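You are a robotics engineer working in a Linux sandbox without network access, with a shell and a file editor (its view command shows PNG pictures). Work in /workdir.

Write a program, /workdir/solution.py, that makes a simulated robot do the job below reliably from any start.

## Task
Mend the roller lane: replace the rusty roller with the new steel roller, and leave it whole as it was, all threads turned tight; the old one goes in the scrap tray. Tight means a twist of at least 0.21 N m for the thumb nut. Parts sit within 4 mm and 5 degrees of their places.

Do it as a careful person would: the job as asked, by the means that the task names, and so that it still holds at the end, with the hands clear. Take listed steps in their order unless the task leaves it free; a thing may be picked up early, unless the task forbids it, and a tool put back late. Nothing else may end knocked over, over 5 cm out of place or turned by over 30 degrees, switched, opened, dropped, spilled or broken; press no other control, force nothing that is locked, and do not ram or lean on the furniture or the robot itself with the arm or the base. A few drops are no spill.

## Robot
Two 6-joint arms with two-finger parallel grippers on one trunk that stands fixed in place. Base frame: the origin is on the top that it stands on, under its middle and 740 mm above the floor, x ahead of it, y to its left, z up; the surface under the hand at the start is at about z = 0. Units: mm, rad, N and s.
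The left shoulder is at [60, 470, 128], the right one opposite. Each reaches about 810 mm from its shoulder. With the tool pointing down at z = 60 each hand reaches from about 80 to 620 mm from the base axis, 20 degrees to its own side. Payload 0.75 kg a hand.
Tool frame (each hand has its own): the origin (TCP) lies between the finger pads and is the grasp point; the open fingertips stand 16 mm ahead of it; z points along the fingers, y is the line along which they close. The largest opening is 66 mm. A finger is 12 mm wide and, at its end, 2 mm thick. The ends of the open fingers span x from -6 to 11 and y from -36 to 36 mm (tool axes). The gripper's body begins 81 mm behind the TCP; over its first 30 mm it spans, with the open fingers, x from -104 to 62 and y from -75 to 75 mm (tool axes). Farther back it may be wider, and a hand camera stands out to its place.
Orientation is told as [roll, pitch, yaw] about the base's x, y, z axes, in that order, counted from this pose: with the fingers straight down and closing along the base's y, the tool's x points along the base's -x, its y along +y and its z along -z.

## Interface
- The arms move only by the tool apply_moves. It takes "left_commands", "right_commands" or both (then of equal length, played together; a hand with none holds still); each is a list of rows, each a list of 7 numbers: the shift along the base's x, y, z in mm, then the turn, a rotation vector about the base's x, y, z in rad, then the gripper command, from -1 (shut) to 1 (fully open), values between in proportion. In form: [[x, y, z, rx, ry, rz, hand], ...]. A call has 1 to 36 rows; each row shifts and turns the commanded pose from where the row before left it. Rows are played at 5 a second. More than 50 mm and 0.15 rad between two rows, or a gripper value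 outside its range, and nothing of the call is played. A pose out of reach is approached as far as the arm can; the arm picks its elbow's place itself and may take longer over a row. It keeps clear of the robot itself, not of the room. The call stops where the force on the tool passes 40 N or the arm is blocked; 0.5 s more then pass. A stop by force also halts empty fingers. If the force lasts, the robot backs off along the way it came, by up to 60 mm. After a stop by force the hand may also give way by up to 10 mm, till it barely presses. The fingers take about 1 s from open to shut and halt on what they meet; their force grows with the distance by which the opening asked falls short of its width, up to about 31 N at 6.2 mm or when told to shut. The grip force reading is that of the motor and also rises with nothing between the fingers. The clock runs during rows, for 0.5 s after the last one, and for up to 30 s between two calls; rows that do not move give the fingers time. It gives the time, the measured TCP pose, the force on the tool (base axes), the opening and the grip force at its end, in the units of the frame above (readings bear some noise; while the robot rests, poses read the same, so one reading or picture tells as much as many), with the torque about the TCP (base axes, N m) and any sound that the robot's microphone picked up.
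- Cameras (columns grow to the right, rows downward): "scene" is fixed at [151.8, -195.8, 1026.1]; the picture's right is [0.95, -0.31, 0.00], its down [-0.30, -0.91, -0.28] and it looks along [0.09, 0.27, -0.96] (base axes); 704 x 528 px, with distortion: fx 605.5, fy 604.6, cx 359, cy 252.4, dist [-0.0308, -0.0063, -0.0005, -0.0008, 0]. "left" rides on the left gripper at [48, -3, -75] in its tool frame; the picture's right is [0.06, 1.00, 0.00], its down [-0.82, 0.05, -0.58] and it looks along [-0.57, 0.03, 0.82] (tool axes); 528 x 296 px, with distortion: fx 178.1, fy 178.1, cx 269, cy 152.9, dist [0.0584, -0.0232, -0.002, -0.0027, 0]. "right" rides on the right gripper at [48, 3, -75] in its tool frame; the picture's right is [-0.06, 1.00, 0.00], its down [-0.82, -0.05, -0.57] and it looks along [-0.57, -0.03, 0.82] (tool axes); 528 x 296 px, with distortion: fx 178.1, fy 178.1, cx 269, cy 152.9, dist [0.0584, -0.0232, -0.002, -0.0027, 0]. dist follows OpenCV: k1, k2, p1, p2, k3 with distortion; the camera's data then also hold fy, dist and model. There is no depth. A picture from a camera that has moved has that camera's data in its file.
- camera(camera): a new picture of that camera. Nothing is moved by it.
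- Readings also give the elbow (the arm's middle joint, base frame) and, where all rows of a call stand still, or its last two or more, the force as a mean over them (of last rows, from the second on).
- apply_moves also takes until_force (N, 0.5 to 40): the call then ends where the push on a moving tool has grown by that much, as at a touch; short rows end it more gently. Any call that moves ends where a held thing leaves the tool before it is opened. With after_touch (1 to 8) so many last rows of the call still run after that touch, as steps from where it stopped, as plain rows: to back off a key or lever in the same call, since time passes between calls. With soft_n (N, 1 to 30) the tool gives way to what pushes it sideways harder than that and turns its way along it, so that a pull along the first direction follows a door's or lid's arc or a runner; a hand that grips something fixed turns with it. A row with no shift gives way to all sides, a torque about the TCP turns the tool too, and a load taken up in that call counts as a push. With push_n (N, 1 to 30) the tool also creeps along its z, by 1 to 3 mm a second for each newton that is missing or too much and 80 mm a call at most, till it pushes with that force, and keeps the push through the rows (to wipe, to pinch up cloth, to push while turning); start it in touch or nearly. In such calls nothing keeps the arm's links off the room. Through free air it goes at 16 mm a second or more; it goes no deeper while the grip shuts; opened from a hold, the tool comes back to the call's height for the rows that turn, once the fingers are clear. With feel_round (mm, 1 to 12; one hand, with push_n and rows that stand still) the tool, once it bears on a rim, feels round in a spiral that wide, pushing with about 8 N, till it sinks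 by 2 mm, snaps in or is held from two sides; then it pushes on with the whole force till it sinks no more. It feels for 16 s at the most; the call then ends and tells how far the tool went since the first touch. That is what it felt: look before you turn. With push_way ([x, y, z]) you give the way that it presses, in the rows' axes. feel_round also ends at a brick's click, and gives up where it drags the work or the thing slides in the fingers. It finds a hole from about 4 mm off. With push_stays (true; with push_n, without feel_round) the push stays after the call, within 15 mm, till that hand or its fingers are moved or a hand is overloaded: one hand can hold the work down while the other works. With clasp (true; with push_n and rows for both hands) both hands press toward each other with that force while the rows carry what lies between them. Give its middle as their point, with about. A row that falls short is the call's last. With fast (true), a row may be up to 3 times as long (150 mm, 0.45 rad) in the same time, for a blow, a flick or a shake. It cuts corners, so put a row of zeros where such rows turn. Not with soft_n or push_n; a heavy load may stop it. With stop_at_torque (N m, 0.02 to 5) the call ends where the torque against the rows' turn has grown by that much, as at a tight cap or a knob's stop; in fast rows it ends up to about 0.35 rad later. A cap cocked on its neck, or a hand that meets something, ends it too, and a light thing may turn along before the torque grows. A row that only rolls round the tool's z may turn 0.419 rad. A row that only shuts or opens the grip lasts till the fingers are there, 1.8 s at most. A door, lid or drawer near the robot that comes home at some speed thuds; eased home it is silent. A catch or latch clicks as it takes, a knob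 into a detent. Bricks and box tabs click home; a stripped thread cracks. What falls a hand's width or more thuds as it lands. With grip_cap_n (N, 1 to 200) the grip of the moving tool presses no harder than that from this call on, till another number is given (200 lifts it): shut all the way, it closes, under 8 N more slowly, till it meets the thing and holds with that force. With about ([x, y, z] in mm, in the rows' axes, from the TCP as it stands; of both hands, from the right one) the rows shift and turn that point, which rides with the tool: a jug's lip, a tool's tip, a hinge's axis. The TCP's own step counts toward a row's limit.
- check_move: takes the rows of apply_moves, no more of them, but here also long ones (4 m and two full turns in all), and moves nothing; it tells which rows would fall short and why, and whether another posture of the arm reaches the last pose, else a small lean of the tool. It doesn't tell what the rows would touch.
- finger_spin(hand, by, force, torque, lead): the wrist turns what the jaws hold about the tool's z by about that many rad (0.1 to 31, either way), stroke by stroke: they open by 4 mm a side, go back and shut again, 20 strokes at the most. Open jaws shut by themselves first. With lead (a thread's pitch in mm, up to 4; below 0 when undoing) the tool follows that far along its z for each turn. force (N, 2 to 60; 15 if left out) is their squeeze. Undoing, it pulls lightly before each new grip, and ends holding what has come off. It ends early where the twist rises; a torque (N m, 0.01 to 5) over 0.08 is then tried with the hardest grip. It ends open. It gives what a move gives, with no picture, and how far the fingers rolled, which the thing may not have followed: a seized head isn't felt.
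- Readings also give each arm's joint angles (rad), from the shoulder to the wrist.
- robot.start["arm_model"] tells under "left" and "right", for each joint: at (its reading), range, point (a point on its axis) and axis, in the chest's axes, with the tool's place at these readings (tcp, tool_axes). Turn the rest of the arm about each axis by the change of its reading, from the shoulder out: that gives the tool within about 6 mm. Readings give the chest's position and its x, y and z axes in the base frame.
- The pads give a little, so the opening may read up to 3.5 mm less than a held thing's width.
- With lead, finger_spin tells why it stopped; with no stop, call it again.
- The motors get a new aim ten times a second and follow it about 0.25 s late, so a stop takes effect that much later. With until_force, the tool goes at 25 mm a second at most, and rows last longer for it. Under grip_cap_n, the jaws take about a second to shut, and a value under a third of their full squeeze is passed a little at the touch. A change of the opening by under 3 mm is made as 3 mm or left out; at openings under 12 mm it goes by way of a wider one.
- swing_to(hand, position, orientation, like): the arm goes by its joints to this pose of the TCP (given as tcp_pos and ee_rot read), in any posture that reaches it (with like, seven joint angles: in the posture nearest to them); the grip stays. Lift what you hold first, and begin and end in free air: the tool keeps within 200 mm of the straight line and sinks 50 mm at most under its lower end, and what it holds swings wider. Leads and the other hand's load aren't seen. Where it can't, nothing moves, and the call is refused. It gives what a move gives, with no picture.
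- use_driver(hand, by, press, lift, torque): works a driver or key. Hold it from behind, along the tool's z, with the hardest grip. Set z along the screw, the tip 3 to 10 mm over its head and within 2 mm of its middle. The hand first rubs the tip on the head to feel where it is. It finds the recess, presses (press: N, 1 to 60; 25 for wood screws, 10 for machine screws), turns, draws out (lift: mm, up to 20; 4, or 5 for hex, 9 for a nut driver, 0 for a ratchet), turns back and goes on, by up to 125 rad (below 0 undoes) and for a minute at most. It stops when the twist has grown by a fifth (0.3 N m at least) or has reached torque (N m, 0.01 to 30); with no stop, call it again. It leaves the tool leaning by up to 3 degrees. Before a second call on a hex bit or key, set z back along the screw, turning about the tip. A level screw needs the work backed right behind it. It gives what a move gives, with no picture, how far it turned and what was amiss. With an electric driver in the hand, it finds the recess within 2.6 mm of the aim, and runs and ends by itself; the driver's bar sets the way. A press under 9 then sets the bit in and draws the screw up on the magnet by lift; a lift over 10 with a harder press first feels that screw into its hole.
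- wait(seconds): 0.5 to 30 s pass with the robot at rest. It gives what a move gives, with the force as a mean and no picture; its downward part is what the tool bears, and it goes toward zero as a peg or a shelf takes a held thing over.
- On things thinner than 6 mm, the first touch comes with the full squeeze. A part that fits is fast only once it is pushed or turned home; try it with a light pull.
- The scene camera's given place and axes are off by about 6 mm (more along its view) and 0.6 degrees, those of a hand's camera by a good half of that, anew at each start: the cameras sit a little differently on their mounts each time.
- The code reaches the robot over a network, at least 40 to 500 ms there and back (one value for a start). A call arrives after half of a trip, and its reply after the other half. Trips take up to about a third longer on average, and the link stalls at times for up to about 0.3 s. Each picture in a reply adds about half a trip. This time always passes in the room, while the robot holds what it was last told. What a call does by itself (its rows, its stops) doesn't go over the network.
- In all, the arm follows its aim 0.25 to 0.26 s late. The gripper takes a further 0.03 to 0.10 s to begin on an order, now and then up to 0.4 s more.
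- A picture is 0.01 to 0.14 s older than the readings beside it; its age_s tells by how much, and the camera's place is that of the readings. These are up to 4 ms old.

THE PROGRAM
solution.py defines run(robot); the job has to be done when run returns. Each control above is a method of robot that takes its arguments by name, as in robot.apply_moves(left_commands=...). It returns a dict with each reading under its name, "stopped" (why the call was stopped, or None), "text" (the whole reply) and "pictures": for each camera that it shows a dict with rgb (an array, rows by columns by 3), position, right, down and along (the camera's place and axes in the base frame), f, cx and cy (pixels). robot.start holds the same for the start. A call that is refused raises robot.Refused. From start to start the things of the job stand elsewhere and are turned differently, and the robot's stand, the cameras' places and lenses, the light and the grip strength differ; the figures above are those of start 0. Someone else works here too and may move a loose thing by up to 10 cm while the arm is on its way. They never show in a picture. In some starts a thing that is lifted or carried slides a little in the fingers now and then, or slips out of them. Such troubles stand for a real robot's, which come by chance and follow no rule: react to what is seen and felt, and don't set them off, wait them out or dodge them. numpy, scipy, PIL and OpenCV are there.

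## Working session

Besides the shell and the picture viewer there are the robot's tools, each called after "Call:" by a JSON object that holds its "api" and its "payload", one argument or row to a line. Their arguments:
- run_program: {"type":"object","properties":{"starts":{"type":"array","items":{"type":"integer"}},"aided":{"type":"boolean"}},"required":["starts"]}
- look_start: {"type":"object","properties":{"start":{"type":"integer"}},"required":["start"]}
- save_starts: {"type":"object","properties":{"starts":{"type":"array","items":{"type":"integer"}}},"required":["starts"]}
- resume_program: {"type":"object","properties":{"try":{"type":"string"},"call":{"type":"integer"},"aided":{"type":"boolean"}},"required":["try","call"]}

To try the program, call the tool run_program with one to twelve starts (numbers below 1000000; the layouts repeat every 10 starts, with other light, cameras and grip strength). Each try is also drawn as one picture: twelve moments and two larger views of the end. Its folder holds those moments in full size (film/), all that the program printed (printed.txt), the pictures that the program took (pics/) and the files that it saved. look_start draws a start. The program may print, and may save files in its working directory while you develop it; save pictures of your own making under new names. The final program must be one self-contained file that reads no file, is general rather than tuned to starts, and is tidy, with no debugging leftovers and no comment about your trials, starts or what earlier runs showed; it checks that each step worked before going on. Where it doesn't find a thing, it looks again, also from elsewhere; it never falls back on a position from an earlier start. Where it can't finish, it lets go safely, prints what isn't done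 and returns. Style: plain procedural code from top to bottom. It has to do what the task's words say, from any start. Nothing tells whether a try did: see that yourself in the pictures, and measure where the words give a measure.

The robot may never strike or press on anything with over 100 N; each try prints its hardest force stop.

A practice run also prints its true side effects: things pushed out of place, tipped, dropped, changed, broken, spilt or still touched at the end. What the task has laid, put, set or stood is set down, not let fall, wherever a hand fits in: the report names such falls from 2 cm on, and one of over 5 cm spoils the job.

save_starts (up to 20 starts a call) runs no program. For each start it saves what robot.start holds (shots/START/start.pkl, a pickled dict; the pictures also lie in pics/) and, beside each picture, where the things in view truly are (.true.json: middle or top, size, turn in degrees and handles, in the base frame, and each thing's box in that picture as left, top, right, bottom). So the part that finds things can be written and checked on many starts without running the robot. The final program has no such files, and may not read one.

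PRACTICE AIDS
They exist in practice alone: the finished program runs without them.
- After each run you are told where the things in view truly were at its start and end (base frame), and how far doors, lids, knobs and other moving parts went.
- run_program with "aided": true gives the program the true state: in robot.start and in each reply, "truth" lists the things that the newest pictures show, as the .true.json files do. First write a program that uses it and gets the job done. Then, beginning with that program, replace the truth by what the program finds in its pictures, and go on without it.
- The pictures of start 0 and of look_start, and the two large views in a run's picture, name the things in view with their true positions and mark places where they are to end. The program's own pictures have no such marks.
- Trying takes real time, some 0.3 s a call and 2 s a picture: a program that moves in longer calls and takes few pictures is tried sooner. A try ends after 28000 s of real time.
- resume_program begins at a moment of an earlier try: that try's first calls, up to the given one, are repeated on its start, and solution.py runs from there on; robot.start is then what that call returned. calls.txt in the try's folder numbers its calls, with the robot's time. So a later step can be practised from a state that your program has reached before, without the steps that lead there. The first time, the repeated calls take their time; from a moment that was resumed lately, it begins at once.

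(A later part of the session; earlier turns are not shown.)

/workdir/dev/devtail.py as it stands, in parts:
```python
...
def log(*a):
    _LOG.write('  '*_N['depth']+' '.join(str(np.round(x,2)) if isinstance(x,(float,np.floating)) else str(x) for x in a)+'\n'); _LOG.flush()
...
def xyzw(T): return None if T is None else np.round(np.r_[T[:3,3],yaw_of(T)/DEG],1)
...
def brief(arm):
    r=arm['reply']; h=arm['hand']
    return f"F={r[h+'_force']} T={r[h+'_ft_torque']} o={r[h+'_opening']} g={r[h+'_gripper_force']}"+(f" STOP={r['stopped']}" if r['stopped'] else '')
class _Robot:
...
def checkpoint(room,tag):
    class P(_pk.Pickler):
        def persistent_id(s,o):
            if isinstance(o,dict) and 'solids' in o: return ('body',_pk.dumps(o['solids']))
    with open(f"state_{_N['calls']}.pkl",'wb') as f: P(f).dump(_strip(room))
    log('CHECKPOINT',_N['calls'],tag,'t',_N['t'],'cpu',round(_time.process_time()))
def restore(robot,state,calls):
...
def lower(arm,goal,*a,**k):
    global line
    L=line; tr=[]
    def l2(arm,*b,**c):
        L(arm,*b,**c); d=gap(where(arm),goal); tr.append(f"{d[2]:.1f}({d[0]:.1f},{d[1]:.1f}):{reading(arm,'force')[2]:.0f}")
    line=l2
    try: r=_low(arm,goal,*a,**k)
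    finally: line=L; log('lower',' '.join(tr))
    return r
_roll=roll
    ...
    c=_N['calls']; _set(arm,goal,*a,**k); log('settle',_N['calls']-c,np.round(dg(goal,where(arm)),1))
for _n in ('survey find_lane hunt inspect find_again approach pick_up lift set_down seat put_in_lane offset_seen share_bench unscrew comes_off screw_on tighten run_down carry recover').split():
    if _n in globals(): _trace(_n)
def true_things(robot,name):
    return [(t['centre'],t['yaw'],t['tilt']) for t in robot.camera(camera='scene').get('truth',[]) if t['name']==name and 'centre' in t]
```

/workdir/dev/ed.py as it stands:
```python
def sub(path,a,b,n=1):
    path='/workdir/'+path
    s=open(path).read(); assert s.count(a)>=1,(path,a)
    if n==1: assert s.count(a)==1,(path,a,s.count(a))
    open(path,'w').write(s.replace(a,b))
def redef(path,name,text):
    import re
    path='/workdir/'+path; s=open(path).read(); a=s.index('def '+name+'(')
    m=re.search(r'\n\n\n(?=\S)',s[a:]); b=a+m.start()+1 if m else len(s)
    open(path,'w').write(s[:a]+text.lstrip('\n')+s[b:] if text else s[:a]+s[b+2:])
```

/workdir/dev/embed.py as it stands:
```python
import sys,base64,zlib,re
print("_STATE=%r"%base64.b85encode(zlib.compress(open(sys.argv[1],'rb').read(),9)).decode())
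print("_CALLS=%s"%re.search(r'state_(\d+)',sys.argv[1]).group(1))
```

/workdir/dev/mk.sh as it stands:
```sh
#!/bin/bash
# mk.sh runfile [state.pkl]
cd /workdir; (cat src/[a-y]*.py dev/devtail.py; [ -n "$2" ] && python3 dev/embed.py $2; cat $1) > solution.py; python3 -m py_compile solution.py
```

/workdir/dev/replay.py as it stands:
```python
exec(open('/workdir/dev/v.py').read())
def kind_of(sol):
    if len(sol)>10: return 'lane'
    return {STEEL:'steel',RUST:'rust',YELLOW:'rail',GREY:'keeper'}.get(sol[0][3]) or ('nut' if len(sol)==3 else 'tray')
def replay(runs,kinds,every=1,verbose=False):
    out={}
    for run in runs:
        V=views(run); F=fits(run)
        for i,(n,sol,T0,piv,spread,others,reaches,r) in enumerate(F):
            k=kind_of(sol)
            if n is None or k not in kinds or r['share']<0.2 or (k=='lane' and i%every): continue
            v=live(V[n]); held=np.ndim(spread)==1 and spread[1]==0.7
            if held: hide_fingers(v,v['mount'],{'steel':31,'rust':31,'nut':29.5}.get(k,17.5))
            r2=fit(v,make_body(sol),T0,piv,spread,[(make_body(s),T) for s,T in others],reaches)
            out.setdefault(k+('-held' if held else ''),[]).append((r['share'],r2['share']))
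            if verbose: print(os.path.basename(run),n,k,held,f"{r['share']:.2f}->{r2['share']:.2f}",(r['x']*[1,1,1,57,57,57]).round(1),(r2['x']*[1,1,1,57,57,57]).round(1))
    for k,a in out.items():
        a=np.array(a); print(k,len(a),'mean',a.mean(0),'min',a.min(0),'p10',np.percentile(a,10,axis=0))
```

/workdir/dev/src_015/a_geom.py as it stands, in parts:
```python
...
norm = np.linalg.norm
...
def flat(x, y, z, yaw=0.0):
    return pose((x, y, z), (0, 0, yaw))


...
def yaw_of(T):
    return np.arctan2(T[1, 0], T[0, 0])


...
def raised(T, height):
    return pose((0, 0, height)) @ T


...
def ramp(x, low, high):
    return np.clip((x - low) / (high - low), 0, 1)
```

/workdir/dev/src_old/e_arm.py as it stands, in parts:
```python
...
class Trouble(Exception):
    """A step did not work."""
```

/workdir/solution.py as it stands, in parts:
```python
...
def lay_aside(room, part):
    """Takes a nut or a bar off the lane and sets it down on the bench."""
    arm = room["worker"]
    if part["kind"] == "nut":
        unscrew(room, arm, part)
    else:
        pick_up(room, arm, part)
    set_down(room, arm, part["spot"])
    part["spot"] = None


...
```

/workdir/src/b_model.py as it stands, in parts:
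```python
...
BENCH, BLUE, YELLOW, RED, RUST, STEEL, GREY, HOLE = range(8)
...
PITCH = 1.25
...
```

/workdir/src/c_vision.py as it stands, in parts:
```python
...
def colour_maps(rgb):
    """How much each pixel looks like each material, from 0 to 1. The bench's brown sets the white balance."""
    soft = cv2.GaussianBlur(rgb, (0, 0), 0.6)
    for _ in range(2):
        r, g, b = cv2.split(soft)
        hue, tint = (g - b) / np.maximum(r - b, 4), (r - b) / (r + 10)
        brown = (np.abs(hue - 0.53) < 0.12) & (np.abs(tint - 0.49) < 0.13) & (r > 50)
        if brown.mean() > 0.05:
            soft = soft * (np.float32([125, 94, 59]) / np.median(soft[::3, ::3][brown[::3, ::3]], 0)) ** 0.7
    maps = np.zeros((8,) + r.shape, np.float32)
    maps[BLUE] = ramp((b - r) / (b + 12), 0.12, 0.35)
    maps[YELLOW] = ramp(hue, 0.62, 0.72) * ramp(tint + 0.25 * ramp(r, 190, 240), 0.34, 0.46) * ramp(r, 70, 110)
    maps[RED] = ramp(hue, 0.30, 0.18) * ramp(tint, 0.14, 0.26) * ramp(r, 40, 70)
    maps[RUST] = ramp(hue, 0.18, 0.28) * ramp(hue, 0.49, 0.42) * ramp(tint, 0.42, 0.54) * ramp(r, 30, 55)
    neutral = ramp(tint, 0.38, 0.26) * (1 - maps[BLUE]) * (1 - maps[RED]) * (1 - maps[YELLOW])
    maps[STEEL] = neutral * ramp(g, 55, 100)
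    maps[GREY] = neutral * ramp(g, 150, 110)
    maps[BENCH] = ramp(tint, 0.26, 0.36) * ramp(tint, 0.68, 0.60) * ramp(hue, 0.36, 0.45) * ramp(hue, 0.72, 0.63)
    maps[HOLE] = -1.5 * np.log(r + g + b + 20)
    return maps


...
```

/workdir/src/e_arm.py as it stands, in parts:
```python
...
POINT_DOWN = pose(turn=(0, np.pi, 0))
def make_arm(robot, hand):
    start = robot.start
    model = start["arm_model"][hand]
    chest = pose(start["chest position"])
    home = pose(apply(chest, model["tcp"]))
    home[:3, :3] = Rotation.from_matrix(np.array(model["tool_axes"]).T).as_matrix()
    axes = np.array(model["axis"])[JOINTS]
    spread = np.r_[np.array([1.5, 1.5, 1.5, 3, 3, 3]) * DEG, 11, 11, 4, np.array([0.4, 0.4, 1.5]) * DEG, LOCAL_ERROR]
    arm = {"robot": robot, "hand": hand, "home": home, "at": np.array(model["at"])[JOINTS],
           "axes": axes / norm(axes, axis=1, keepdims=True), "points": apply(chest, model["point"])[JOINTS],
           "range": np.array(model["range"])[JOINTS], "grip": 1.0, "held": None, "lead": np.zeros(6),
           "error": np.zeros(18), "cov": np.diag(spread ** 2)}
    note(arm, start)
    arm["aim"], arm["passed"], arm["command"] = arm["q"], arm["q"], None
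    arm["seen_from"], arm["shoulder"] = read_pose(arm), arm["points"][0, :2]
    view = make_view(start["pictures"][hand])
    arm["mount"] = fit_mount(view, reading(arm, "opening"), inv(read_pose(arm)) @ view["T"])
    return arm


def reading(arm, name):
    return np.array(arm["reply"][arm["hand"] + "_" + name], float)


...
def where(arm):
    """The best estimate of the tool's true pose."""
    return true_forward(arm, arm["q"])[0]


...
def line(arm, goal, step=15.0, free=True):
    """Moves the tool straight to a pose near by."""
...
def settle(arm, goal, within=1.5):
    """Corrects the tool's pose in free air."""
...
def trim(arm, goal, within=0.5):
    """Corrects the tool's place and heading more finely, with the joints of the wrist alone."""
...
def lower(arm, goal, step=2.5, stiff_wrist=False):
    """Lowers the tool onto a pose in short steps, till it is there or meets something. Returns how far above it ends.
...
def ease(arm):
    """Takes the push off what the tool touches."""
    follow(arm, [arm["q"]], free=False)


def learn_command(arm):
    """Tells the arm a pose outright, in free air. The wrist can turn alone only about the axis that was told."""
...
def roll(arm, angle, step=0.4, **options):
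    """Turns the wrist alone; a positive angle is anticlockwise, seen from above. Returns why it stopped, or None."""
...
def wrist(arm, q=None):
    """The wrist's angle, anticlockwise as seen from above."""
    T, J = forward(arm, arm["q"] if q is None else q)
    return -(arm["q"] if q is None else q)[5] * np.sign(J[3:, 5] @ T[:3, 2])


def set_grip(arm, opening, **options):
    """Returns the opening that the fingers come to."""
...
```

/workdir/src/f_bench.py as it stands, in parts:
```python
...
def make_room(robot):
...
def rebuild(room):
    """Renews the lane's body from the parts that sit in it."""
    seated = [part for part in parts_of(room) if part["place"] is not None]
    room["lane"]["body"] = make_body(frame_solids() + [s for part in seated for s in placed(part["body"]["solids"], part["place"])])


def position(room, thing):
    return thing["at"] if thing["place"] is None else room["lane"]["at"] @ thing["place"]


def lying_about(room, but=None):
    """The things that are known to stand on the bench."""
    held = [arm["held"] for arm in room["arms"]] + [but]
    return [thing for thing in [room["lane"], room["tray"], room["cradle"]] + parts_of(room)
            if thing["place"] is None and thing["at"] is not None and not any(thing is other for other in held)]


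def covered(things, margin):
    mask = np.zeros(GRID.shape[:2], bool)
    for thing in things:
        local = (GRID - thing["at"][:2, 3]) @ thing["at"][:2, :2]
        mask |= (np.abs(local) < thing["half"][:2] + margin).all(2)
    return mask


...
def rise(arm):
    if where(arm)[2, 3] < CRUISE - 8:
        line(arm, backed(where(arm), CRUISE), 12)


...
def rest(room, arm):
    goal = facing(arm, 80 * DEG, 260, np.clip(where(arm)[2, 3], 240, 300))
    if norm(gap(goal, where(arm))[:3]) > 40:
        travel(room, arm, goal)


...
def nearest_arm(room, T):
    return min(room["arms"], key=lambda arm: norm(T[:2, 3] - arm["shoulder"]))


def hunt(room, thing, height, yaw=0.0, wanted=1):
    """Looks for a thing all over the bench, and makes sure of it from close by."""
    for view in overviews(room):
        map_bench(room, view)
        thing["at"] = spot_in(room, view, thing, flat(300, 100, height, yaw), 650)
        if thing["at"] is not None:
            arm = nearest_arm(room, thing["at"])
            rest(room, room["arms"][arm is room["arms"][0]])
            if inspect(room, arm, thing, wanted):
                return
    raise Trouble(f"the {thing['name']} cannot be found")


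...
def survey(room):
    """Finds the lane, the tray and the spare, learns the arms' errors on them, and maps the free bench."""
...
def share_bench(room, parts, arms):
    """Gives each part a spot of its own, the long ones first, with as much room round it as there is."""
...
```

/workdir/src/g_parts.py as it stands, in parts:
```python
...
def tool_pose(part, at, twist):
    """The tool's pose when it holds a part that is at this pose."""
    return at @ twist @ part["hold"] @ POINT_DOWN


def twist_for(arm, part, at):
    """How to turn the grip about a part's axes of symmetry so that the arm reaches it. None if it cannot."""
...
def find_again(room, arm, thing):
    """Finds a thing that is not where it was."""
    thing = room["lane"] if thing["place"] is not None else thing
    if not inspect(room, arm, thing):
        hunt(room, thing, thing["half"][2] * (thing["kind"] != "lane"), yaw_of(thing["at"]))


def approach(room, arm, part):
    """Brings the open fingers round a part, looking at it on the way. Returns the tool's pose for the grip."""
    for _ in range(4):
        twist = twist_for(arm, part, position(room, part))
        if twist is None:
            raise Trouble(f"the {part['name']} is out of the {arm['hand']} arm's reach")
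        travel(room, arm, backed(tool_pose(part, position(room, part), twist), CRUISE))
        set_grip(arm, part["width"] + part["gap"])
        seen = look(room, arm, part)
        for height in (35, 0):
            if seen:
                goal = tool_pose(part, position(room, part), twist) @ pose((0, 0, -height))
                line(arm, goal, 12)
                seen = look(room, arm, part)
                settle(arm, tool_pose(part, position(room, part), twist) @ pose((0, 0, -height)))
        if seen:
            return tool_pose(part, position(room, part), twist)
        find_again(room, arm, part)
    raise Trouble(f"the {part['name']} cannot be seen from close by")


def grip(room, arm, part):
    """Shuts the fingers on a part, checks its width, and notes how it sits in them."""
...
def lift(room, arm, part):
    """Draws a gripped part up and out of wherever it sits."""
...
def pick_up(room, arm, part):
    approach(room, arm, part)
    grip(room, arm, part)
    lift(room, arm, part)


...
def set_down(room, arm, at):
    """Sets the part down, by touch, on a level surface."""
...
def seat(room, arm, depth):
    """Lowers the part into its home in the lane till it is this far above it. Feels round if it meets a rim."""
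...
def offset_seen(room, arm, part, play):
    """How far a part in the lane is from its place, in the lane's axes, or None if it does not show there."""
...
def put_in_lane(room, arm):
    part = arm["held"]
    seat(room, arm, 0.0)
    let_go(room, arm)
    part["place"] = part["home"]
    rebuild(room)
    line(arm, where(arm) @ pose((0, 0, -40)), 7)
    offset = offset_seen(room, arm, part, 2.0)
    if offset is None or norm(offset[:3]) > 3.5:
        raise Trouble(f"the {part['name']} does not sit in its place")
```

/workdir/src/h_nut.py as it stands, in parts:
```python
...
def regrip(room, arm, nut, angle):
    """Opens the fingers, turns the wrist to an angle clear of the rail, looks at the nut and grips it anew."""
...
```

```bash
cd /workdir && cp src/c_vision.py /tmp/c_old.py && python3 - <<'EOF'
exec(open('/workdir/dev/ed.py').read())
sub('src/c_vision.py','''    neutral = ramp(tint, 0.38, 0.26) * (1 - maps[BLUE]) * (1 - maps[RED]) * (1 - maps[YELLOW])
    maps[STEEL] = neutral * ramp(g, 55, 100)
    maps[GREY] = neutral * ramp(g, 150, 110)
    maps[BENCH] = ramp(tint, 0.26, 0.36) *''','''    plain = (1 - maps[BLUE]) * (1 - maps[RED]) * (1 - maps[YELLOW])
    maps[STEEL] = plain * ramp(tint, 0.45, 0.37) * ramp(g, 45, 80)
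    maps[GREY] = plain * ramp(tint, 0.38, 0.26) * ramp(g, 150, 110)
    maps[BENCH] = ramp(tint, 0.35, 0.44) *''')
EOF
cat > dev/z.py <<'EOF'
exec(open('dev/replay.py').read())
replay(['017_start0'],['steel'],verbose=True)
replay(['017_start0','015_start9','015_start7']+sorted(glob.glob('runs/016*')),['steel','rust','rail','keeper','nut','tray','lane'],every=5)
EOF
time python3 dev/z.py
```

```text
017_start0 14 steel False 0.40->0.41 [-0.8 -1.5 -0.2 -0.   0.1  0.4] [-0.7  1.  -0.4 -0.   0.1 -0.5]
017_start0 15 steel False 0.37->0.50 [ 0.9 -0.4 -0.   0.   0.   0.2] [ 2.   1.5 -1.2 -0.1 -0.1 -1.3]
017_start0 16 steel False 0.61->0.75 [ 4.  -0.1 -2.2 -0.1 -0.3 -0.8] [ 0.1  0.6  0.4  0.  -0.1 -1.1]
017_start0 17 steel True 0.41->0.49 [ 0.7  0.1  3.9  0.  -5.1 -0.1] [ 1.2  0.5 -0.5 -0.  -1.1  0.6]
017_start0 18 steel True 0.70->0.75 [-0.6  0.5 -4.  -0.   5.   0.6] [-0.8  0.2 -5.8 -0.   6.7  0.3]
017_start0 19 steel False 0.53->0.96 [-1.8 -1.1 -2.4 -0.1 -0.2 -0.3] [-4.5 -1.7  0.7  0.2  0.3  0.1]
017_start0 20 steel False 0.48->0.51 [-0.6  0.9 -0.1  0.2  0.1  0.5] [-0.8  1.1 -0.2  0.2  0.1  0.7]
017_start0 21 steel False 0.89->0.87 [-0.4  1.8 -0.3  0.1  0.   0.8] [-0.2  1.8 -0.4  0.1  0.   0.8]
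017_start0 22 steel False 0.49->0.95 [-0.8  0.   0.  -0.  -0.   0.2] [-0.2  0.   0.6 -0.  -0.1  0.2]
017_start0 23 steel False 0.38->0.95 [-1.4  0.9 -0.3  0.   0.1  0.5] [-0.2  0.2  0.6 -0.  -0.1 -0.1]
017_start0 24 steel True 0.59->0.65 [ 0.3  0.2 -0.4  0.   0.4  0.6] [-0.1  0.2 -0.2  0.   1.2  0.7]
017_start0 25 steel True 0.60->0.82 [ 0.4 -0.1 -0.2  0.  -0.2  0. ] [ 0.3 -0.2  0.2  0.  -0.4  0. ]
017_start0 26 steel True 0.94->0.98 [ 0.9  0.1 -0.8  0.   0.3  0.1] [ 1.1  0.1 -0.9  0.   0.2  0.1]
017_start0 27 steel False 0.95->0.94 [-0.  -0.  -0.4 -0.   0.  -0.1] [-0.   0.1 -0.4  0.   0.  -0.1]
steel 9 mean [0.57 0.76] min [0.37 0.41] p10 [0.38 0.48]
steel-held 5 mean [0.65 0.74] min [0.41 0.49] p10 [0.48 0.56]
lane 35 mean [0.81 0.83] min [0.66 0.65] p10 [0.74 0.74]
rust-held 5 mean [0.92 0.91] min [0.88 0.88] p10 [0.89 0.88]
rust 6 mean [0.91 0.91] min [0.78 0.72] p10 [0.82 0.8 ]
tray 37 mean [0.9  0.89] min [0.77 0.78] p10 [0.84 0.83]
steel 22 mean [0.49 0.63] min [0.28 0.37] p10 [0.33 0.42]
steel-held 5 mean [0.65 0.74] min [0.41 0.49] p10 [0.48 0.56]
keeper 9 mean [0.91 0.9 ] min [0.56 0.52] p10 [0.64 0.64]
keeper-held 9 mean [0.91 0.91] min [0.85 0.86] p10 [0.89 0.89]
rail 11 mean [0.97 0.97] min [0.83 0.86] p10 [0.92 0.91]
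rail-held 13 mean [0.98 0.98] min [0.9  0.89] p10 [0.97 0.98]
nut 45 mean [0.79 0.79] min [0.65 0.65] p10 [0.72 0.72]
nut-held 7 mean [0.9 0.9] min [0.88 0.86] p10 [0.88 0.87]
real	0m9.561s
user	0m9.580s
sys	0m0.168s
```

```bash
cd /workdir && head -3 runs/017_start0/calls.txt; tail -3 runs/017_start0/calls.txt; cat > dev/x10.py <<'EOF'
def run(robot):
    robot=_Robot(robot); room=restore(robot,_STATE,_CALLS); arm=room['worker']; nut=room['stacks'][0][0]
    def tr():
        r=robot.camera(camera='left')
        return [(t['centre'],t['yaw']) for t in r.get('truth',[]) if t['name']=='thumb nut' and 'centre' in t and t['centre'][2]>50]
    log('start',wrist(arm),brief(arm),tr())
    regrip(room,arm,nut,1.0); log('gripped',wrist(arm),brief(arm),tr())
    def sweep(step,limit,n):
        w0=wrist(arm)
        for k in range(n):
            _roll(arm,step); tz=reading(arm,'ft_torque')[2]
            log(f"{step*(k+1):.3f} got {wrist(arm)-w0:.3f}",brief(arm),tr() if k%2 else '')
            if abs(tz)>limit: break
    sweep(-0.03,0.55,25)
    set_grip(arm,42); log('open',brief(arm),tr())
    regrip(room,arm,nut,0.0); log('gripped',wrist(arm),brief(arm),tr())
    sweep(0.03,0.9,25)
    sweep(-0.05,1.1,40)
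    set_grip(arm,42); log('open',brief(arm),tr())
EOF
dev/mk.sh dev/x10.py runs/017_start0/state_998.pkl
```

```text
1 6.3 s apply_moves
2 14.2 s apply_moves
3 14.9 s apply_moves
996 1267.3 s apply_moves
997 1268.3 s apply_moves
998 1277.3 s apply_moves
```

Call:
{"api": "resume_program", "payload": {
  "try": "017_start0",
  "call": 998,
  "aided": true
}}

```text
start 0: the program ran to its end; ended at 1370 s after 152 calls; force stops 0; side effects: none; picture: runs/018_start0/film.png
truly, at the start (base frame, mm): roller lane frame middle [199.0, 149.0, 51.0], turned -91.0 degrees; steel roller middle [203.0, 286.0, 45.0], turned -91.0 degrees; steel roller middle [201.0, 231.0, 45.0], turned -91.0 degrees; steel roller middle [200.0, 176.0, 45.0], turned -91.0 degrees; steel roller middle [355.0, -76.0, 30.0], turned -90.0 degrees; steel roller middle [197.0, 66.0, 45.0], turned -91.0 degrees; steel roller middle [196.0, 11.0, 45.0], turned -91.0 degrees; keeper bar middle [114.0, 151.0, 56.0], turned -91.0 degrees; guide rail middle [114.0, 151.0, 75.0], turned -91.0 degrees; keeper bar middle [285.0, 146.0, 56.0], turned -91.0 degrees; guide rail middle [285.0, 146.0, 75.0], turned -91.0 degrees; thumb nut middle [114.0, 151.0, 96.0], turned -91.0 degrees; thumb nut middle [285.0, 146.0, 96.0], turned -91.0 degrees; rusty roller middle [199.0, 121.0, 45.0], turned -91.0 degrees; scrap tray top [351.0, -203.0, 4.0], turned -105.0 degrees; scrap tray middle [351.0, -203.0, 18.0], turned -105.0 degrees
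truly, at the end (base frame, mm): roller lane frame middle [199.0, 149.0, 51.0], turned -92.0 degrees; steel roller middle [203.0, 285.0, 45.0], turned -92.0 degrees; steel roller middle [201.0, 230.0, 45.0], turned -92.0 degrees; steel roller middle [200.0, 175.0, 45.0], turned -92.0 degrees; steel roller middle [199.0, 121.0, 45.0], turned 88.0 degrees; steel roller middle [197.0, 65.0, 45.0], turned -92.0 degrees; steel roller middle [196.0, 10.0, 45.0], turned -92.0 degrees; keeper bar middle [113.0, 152.0, 56.0], turned -91.0 degrees; guide rail middle [114.0, 151.0, 75.0], turned -91.0 degrees; keeper bar middle [284.0, 146.0, 56.0], turned -92.0 degrees; guide rail middle [285.0, 146.0, 75.0], turned -92.0 degrees; thumb nut middle [381.0, 77.0, 8.0], turned -16.0 degrees; thumb nut middle [285.0, 146.0, 96.0], turned -92.0 degrees; rusty roller middle [352.0, -200.0, 20.0], turned 75.0 degrees; scrap tray top [351.0, -203.0, 4.0], turned -105.0 degrees; roller lane leaflet middle [650.0, 113.0, 133.0], turned -87.0 degrees
```

```bash
cd /workdir && sed -e 's/F=\[[^]]*\] //' -e 's/\[285.0, 146.0, 96.0\], //' -e 's/ g=[0-9.]*//' runs/018_start0/log.txt | grep -v "offset_seen\|locate\|settle" | cut -c1-130
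```

```text
start -0.25 T=[0.23, -0.01, -0.22] o=29.1 [(-55.0)]
roll 1.23 got 1.24 shift [2.3 0.5 4. ] tilt [0.6 0.5] T=[-0.1, 0.03, -0.09] o=42.1 
 -> [-0.29 -0.04 -0.24  0.   -0.   -0.  ]
grip 0 T=[0.2, -0.04, 0.1] o=29.9
gripped 1.0 T=[0.2, -0.04, 0.1] o=29.9 [(-55.0)]
-0.030 got -0.017 T=[0.15, 0.01, 0.33] o=29.9 
-0.060 got -0.047 T=[0.18, -0.08, 0.37] o=29.9 [(-57.0)]
-0.090 got -0.075 T=[0.33, 0.08, 0.39] o=29.9 
-0.120 got -0.109 T=[0.25, 0.03, 0.36] o=29.9 [(-61.0)]
-0.150 got -0.135 T=[0.14, -0.08, 0.42] o=29.9 
-0.180 got -0.167 T=[0.19, -0.08, 0.47] o=29.9 [(-64.0)]
-0.210 got -0.199 T=[0.23, 0.02, 0.42] o=29.9 
-0.240 got -0.234 T=[0.17, -0.04, 0.41] o=29.9 [(-64.0)]
-0.270 got -0.268 T=[0.2, 0.02, 0.38] o=29.9 
-0.300 got -0.296 T=[0.27, 0.04, 0.36] o=29.6 [(-65.0)]
-0.330 got -0.327 T=[0.28, 0.04, 0.28] o=29.6 
-0.360 got -0.358 T=[0.38, 0.04, 0.29] o=29.4 [(-65.0)]
-0.390 got -0.392 T=[-0.21, 0.02, 0.36] o=29.4 
-0.420 got -0.414 T=[0.08, -0.03, 0.54] o=29.1 [(-66.0)]
-0.450 got -0.443 T=[0.04, -0.04, 0.51] o=29.1 
-0.480 got -0.475 T=[-0.04, -0.21, 0.5] o=29.1 [(-68.0)]
-0.510 got -0.504 T=[0.12, 0.08, 0.53] o=29.1 
-0.540 got -0.534 T=[-0.1, -0.21, 0.57] o=29.1 [(-71.0)]
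open T=[0.01, 0.06, 0.11] o=42.1 [(-71.0)]
roll -0.43 got -0.44 shift [0.4 0.2 1.4] tilt [-0.5 -0.3] T=[0.04, -0.06, 0.05] o=42.1 
 -> [-0.04  0.02 -1.18 -0.   -0.   -0.  ]
grip 0 T=[-0.22, 0.02, -0.14] o=29.4
gripped 0.03 T=[-0.22, 0.02, -0.14] o=29.4 [(-71.0)]
0.030 got 0.013 T=[-0.39, 0.11, -0.46] o=29.4 
0.060 got 0.046 T=[-0.39, 0.09, -0.43] o=29.4 [(-68.0)]
0.090 got 0.074 T=[-0.26, 0.15, -0.4] o=29.4 
0.120 got 0.109 T=[-0.21, 0.03, -0.4] o=29.4 [(-65.0)]
0.150 got 0.139 T=[-0.06, 0.15, -0.39] o=29.4 
0.180 got 0.171 T=[-0.2, 0.17, -0.35] o=29.4 [(-61.0)]
0.210 got 0.199 T=[-0.11, -0.04, -0.35] o=29.4 
0.240 got 0.228 T=[-0.07, 0.0, -0.32] o=29.4 [(-58.0)]
0.270 got 0.258 T=[-0.13, -0.03, -0.29] o=29.4 
0.300 got 0.293 T=[-0.04, -0.04, -0.28] o=29.4 [(-54.0)]
0.330 got 0.321 T=[-0.21, -0.05, -0.26] o=29.4 
0.360 got 0.354 T=[-0.19, 0.03, -0.23] o=29.4 [(-51.0)]
0.390 got 0.385 T=[-0.24, -0.01, -0.2] o=29.4 
0.420 got 0.418 T=[-0.3, 0.02, -0.17] o=29.4 [(-47.0)]
0.450 got 0.445 T=[-0.35, 0.02, -0.18] o=29.4 
0.480 got 0.482 T=[-0.45, -0.01, -0.15] o=29.4 [(-43.0)]
0.510 got 0.508 T=[-0.4, -0.04, -0.19] o=29.4 
0.540 got 0.538 T=[-0.47, -0.01, -0.15] o=29.4 [(-40.0)]
0.570 got 0.571 T=[-0.34, 0.05, -0.1] o=29.4 
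0.600 got 0.598 T=[-0.34, -0.01, -0.16] o=29.4 [(-37.0)]
0.630 got 0.632 T=[-0.42, -0.01, -0.09] o=29.4 
0.660 got 0.664 T=[-0.47, -0.02, -0.08] o=29.4 [(-33.0)]
0.690 got 0.692 T=[-0.4, -0.08, -0.14] o=29.4 
0.720 got 0.723 T=[-0.39, -0.08, -0.13] o=29.4 [(-29.0)]
0.750 got 0.752 T=[-0.43, -0.04, -0.14] o=29.4 
-0.050 got -0.035 T=[-0.39, -0.14, 0.12] o=29.4 
-0.100 got -0.087 T=[-0.16, -0.03, 0.1] o=29.4 [(-32.0)]
-0.150 got -0.134 T=[-0.17, -0.07, 0.11] o=29.4 
-0.200 got -0.182 T=[-0.24, -0.03, 0.12] o=29.4 [(-38.0)]
-0.250 got -0.233 T=[-0.28, -0.09, 0.13] o=29.4 
-0.300 got -0.282 T=[-0.25, -0.05, 0.19] o=29.4 [(-44.0)]
-0.350 got -0.330 T=[-0.08, 0.03, 0.16] o=29.4 
-0.400 got -0.385 T=[0.28, -0.12, 0.27] o=29.4 [(-49.0)]
-0.450 got -0.435 T=[0.12, -0.23, 0.26] o=29.4 
-0.500 got -0.486 T=[0.06, -0.15, 0.31] o=29.1 [(-54.0)]
-0.550 got -0.534 T=[0.29, -0.03, 0.3] o=29.1 
-0.600 got -0.586 T=[0.21, -0.19, 0.35] o=29.1 [(-59.0)]
-0.650 got -0.625 T=[0.09, 0.13, 0.45] o=29.1 
-0.700 got -0.684 T=[0.27, -0.15, 0.41] o=29.1 [(-63.0)]
-0.750 got -0.727 T=[0.03, 0.13, 0.51] o=29.1 
-0.800 got -0.784 T=[0.1, 0.0, 0.4] o=29.1 [(-68.0)]
-0.850 got -0.824 T=[0.0, 0.14, 0.59] o=29.1 
-0.900 got -0.884 T=[0.04, -0.22, 0.48] o=29.1 [(-72.0)]
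-0.950 got -0.931 T=[-0.08, -0.11, 0.64] o=29.4 
-1.000 got -0.978 T=[-0.01, -0.16, 0.68] o=29.4 [(-76.0)]
-1.050 got -1.031 T=[-0.05, 0.05, 0.71] o=29.4 
-1.100 got -1.078 T=[-0.07, 0.01, 0.69] o=29.6 [(-79.0)]
-1.150 got -1.133 T=[0.11, -0.22, 0.68] o=29.9 
-1.200 got -1.187 T=[-0.01, -0.24, 0.69] o=29.9 [(-79.0)]
-1.250 got -1.232 T=[-0.02, -0.2, 0.64] o=29.9 
-1.300 got -1.289 T=[-0.05, -0.22, 0.59] o=29.6 [(-80.0)]
-1.350 got -1.328 T=[0.1, -0.35, 0.82] o=29.6 
-1.400 got -1.386 T=[-0.06, -0.21, 0.64] o=29.6 [(-83.0)]
-1.450 got -1.443 T=[0.26, -0.26, 0.59] o=29.4 
-1.500 got -1.498 T=[0.04, -0.35, 0.54] o=29.1 [(-84.0)]
-1.550 got -1.541 T=[0.01, -0.36, 0.59] o=29.1 
-1.600 got -1.598 T=[0.03, -0.2, 0.61] o=29.1 [(-84.0)]
-1.650 got -1.637 T=[0.11, -0.14, 0.7] o=28.6 
-1.700 got -1.686 T=[0.28, -0.23, 0.92] o=28.6 [(-86.0)]
-1.750 got -1.731 T=[0.27, -0.32, 0.96] o=28.6 
-1.800 got -1.781 T=[0.1, -0.53, 1.03] o=28.6 [(-91.0)]
-1.850 got -1.842 T=[-0.08, -0.32, 0.66] o=28.3 
-1.900 got -1.905 T=[0.02, -0.05, 0.36] o=27.6 [(-92.0)]
-1.950 got -1.954 T=[-0.11, -0.28, 0.3] o=27.0 
-2.000 got -1.996 T=[0.08, 0.0, 0.52] o=26.8 [(-92.0)]
open T=[0.03, -0.06, 0.07] o=41.6 [(-92.0)]
```

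```bash
cd /workdir && cat > src/h_nut.py <<'EOF'


# ---------------------------------------------------------------- the thumb nuts

STROKE = 2.7
THREAD = 8.0
TIGHT = 0.21


def set_nut_height(room, nut, height):
    nut["place"] = raised(nut["home"], np.clip(height, 0, THREAD))
    rebuild(room)


def nut_height(nut):
    """How far a nut on its stud is above its seat."""
    return nut["place"][2, 3] - nut["home"][2, 3]


def regrip(room, arm, nut, angle):
    """Opens the fingers, turns the wrist to an angle clear of the rail, looks at the nut and grips it anew."""
    ease(arm)
    set_grip(arm, nut["width"] + nut["gap"])
    line(arm, raised(where(arm), 7 if arm["command"] is not None else 25))
    learn_command(arm)
    roll(arm, angle - wrist(arm))
    offset = offset_seen(room, arm, nut, 0.3)
    if offset is None:
        raise Trouble(f"the {nut['name']} is not on its stud")
    set_nut_height(room, nut, nut_height(nut) + offset[2])
    at = position(room, nut)
    goal = tool_pose(nut, at, flat(0, 0, 0, yaw_of(where(arm) @ POINT_DOWN) - yaw_of(at)))
    settle(arm, goal)
    trim(arm, goal, 0.8)
    grip(room, arm, nut)


def turn_nut(room, arm, nut, angle, step, **options):
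    """Turns the gripped nut till the wrist is at an angle. Returns why it stopped short, or None."""
    before = wrist(arm)
    stopped = roll(arm, angle - before, step, **options)
    set_nut_height(room, nut, nut_height(nut) + PITCH * (wrist(arm) - before) / (2 * np.pi))
    if not stopped:
        arm["friction"].append(abs(reading(arm, "ft_torque")[2]))
    return stopped


def comes_off(arm):
    """Pulls lightly. A free nut rises with the hand."""
    start = where(arm)
    for asked in np.arange(2.5, 13, 2.5):
        line(arm, raised(start, asked), free=False)
        risen = where(arm)[2, 3] - start[2, 3]
        log('pull',asked,risen,brief(arm))
        if risen > 4.5:
            return True
        if asked - risen > 5.5 or reading(arm, "force")[2] < -13:
            break
    ease(arm)
    return False


def unscrew(room, arm, nut):
    approach(room, arm, nut)
    for _ in range(14):
        regrip(room, arm, nut, -STROKE)
        if turn_nut(room, arm, nut, STROKE, 0.4):
            raise Trouble(f"the {nut['name']} does not turn")
        if nut_height(nut) > THREAD - 0.1 and comes_off(arm):
            return lift(room, arm, nut)
    raise Trouble(f"the {nut['name']} does not come off")


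def start_nut(room, arm, nut):
    """Sets the held nut on its stud and gives it the first turn under a light push."""
    seat(room, arm, THREAD)
    arm["held"] = None
    set_nut_height(room, nut, THREAD)
    turn_nut(room, arm, nut, -STROKE, 0.2)


def tighten(arm):
    """Turns on in small steps. Returns whether the twist, less the wrist's own friction, came to be well over tight."""
    friction = np.percentile(arm["friction"], 70)
    twists = []
    while wrist(arm) > -STROKE and (len(twists) < 8 or max(twists) > 0.08):
        roll(arm, -0.05)
        twists.append(reading(arm, "ft_torque")[2] - friction)
        if len(twists) > 2 and min(twists[-2:]) > (1.7 if len(twists) < 30 else 1.35) * TIGHT:
            return True
    return False


def screw_down(room, arm, nut):
    """Runs a nut on its stud down to its seat and tightens it."""
    resisted = False
    for _ in range(20):
        regrip(room, arm, nut, STROKE)
        if resisted and nut_height(nut) < 1.5:
            if tighten(arm):
                return
            resisted = False
            continue
        if nut_height(nut) > THREAD - 1.0:
            lower(arm, raised(where(arm), -3), 1.5)
        resisted = turn_nut(room, arm, nut, -STROKE, 0.3 if nut_height(nut) > 2.2 else 0.12, stop_at_torque=0.12)
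    raise Trouble(f"the {nut['name']} does not come tight")
EOF
cat > src/y_run.py <<'EOF'


# ---------------------------------------------------------------- the job

def other_arm(room, arm):
    return room["arms"][arm is room["arms"][0]]


def put_on_bench(room, arm, part, arms):
    """Sets the held part down on its spot, or on a new one if something has come too near that."""
    if part["spot"] is None or (covered([dict(part, at=part["spot"])], 15) & covered(lying_about(room), 0)).any():
        share_bench(room, [part], arms)
    spot, part["spot"] = part["spot"], None
    set_down(room, arm, spot)


def take(room, arm, part):
    """Gets a part into this arm's fingers. What it cannot reach, the other arm brings to the bench between them."""
    other = other_arm(room, arm)
    if arm["held"] is part:
        return
    if other["held"] is not part and twist_for(arm, part, position(room, part)) is None or (
            part["place"] is not None and arm is not room["worker"]):
        rest(room, arm)
        pick_up(room, other, part)
    if other["held"] is part:
        put_on_bench(room, other, part, [other, arm])
    rest(room, other)
    if part["kind"] == "nut" and part["place"] is not None:
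        unscrew(room, arm, part)
        return
    if part["kind"] == "roller" and part["place"] is None:
        find_again(room, arm, part)
    pick_up(room, arm, part)


def lay_aside(room, part):
    arm = room["worker"]
    take(room, arm, part)
    put_on_bench(room, arm, part, [arm])


def scrap(room, roller):
    tray = room["tray"]
    arm = nearest_arm(room, tray["at"])
    take(room, arm, roller)
    find_again(room, arm, tray)
    set_down(room, arm, tray["at"] @ flat(0, 0, 2.5))


def refit(room, part):
    take(room, room["worker"], part)
    put_in_lane(room, room["worker"])


def screw_on(room, nut):
    arm = room["worker"]
    if nut["place"] is None:
        take(room, arm, nut)
        start_nut(room, arm, nut)
    else:
        approach(room, arm, nut)
    screw_down(room, arm, nut)
    free_hand(arm)


def free_hand(arm):
    """Opens a hand that carries nothing a little, and raises it."""
    if not arm["held"]:
        set_grip(arm, float(reading(arm, "opening")) + 12)
    rise(arm)


def persist(room, step, part):
    """Does a step of the job, and after trouble takes it up again from how things then stand."""
    for tries_left in range(4, -1, -1):
        try:
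            return step(room, part)
        except (Trouble, room["robot"].Refused) as trouble:
            if not tries_left or "slipped" in str(trouble):
                raise
            print(f"Trying again: {trouble}.")
            for arm in room["arms"]:
                free_hand(arm)


def mend(room):
    survey(room)
    worker, stacks = room["worker"], room["stacks"]
    share_bench(room, [room["rusty"]], [worker, other_arm(room, worker)])
    share_bench(room, stacks[0] + stacks[1], [worker])
    steps = [(lay_aside, part) for stack in stacks for part in stack]
    steps += [(scrap, room["rusty"]), (refit, room["spare"])]
    steps += [(refit, bar) for stack in stacks for bar in stack[:0:-1]] + [(screw_on, stack[0]) for stack in stacks]
    for step, part in steps:
        persist(room, step, part)
    for arm in room["arms"]:
        rest(room, arm)
EOF
python3 - <<'EOF'
exec(open('/workdir/dev/ed.py').read())
sub('src/e_arm.py','''"lead": np.zeros(6),
''','''"lead": np.zeros(6), "friction": [0.15],
''')
sub('src/g_parts.py','norm(offset[:3]) > 3.5','norm(offset[:3]) > 5.5')
sub('src/g_parts.py','''    for _ in range(4):
        twist = twist_for(arm, part, position(room, part))''','''    if part["kind"] == "nut":
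        rise(arm)
        learn_command(arm)
    for _ in range(4):
        twist = twist_for(arm, part, position(room, part))''')
sub('src/f_bench.py','room["arms"][arm is room["arms"][0]]','other_arm(room, arm)',0)
sub('src/y_run.py','''def other_arm(room, arm):
    return room["arms"][arm is room["arms"][0]]


''','')
sub('src/f_bench.py','''def hunt(''','''def other_arm(room, arm):
    return room["arms"][arm is room["arms"][0]]


def hunt(''')
sub('dev/devtail.py',"screw_on tighten run_down carry recover","screw_on tighten screw_down take scrap refit lay_aside find_fallen recover")
sub('dev/devtail.py','''def true_things(''','''_per=persist
def persist(room,step,part):
    room['step']=room.get('step',-1)+1; checkpoint(room,f"before {room['step']} {part['name']}"); return _per(room,step,part)
_fo=follow
def true_things(''')
sub('dev/devtail.py','''    global line
    L=line; tr=[]
    def l2(arm,*b,**c):''','''    global follow
    L=follow; tr=[]
    def l2(arm,*b,**c):''')
sub('dev/devtail.py','''    line=l2
''','''    follow=l2
''')
sub('dev/devtail.py','finally: line=L;','finally: follow=L;')
EOF
cat > dev/x11.py <<'EOF'
def run(robot):
    robot=_Robot(robot); room=make_room(robot)
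    try: mend(room); print('done')
    except (Trouble,robot.Refused) as e:
        print(e); checkpoint(room,'failed')
        for a in room['arms']: log(a['hand'],xyzw(where(a)@POINT_DOWN),a['held'] and a['held']['name'])
EOF
dev/mk.sh dev/x11.py
```

```text
(no output)
```

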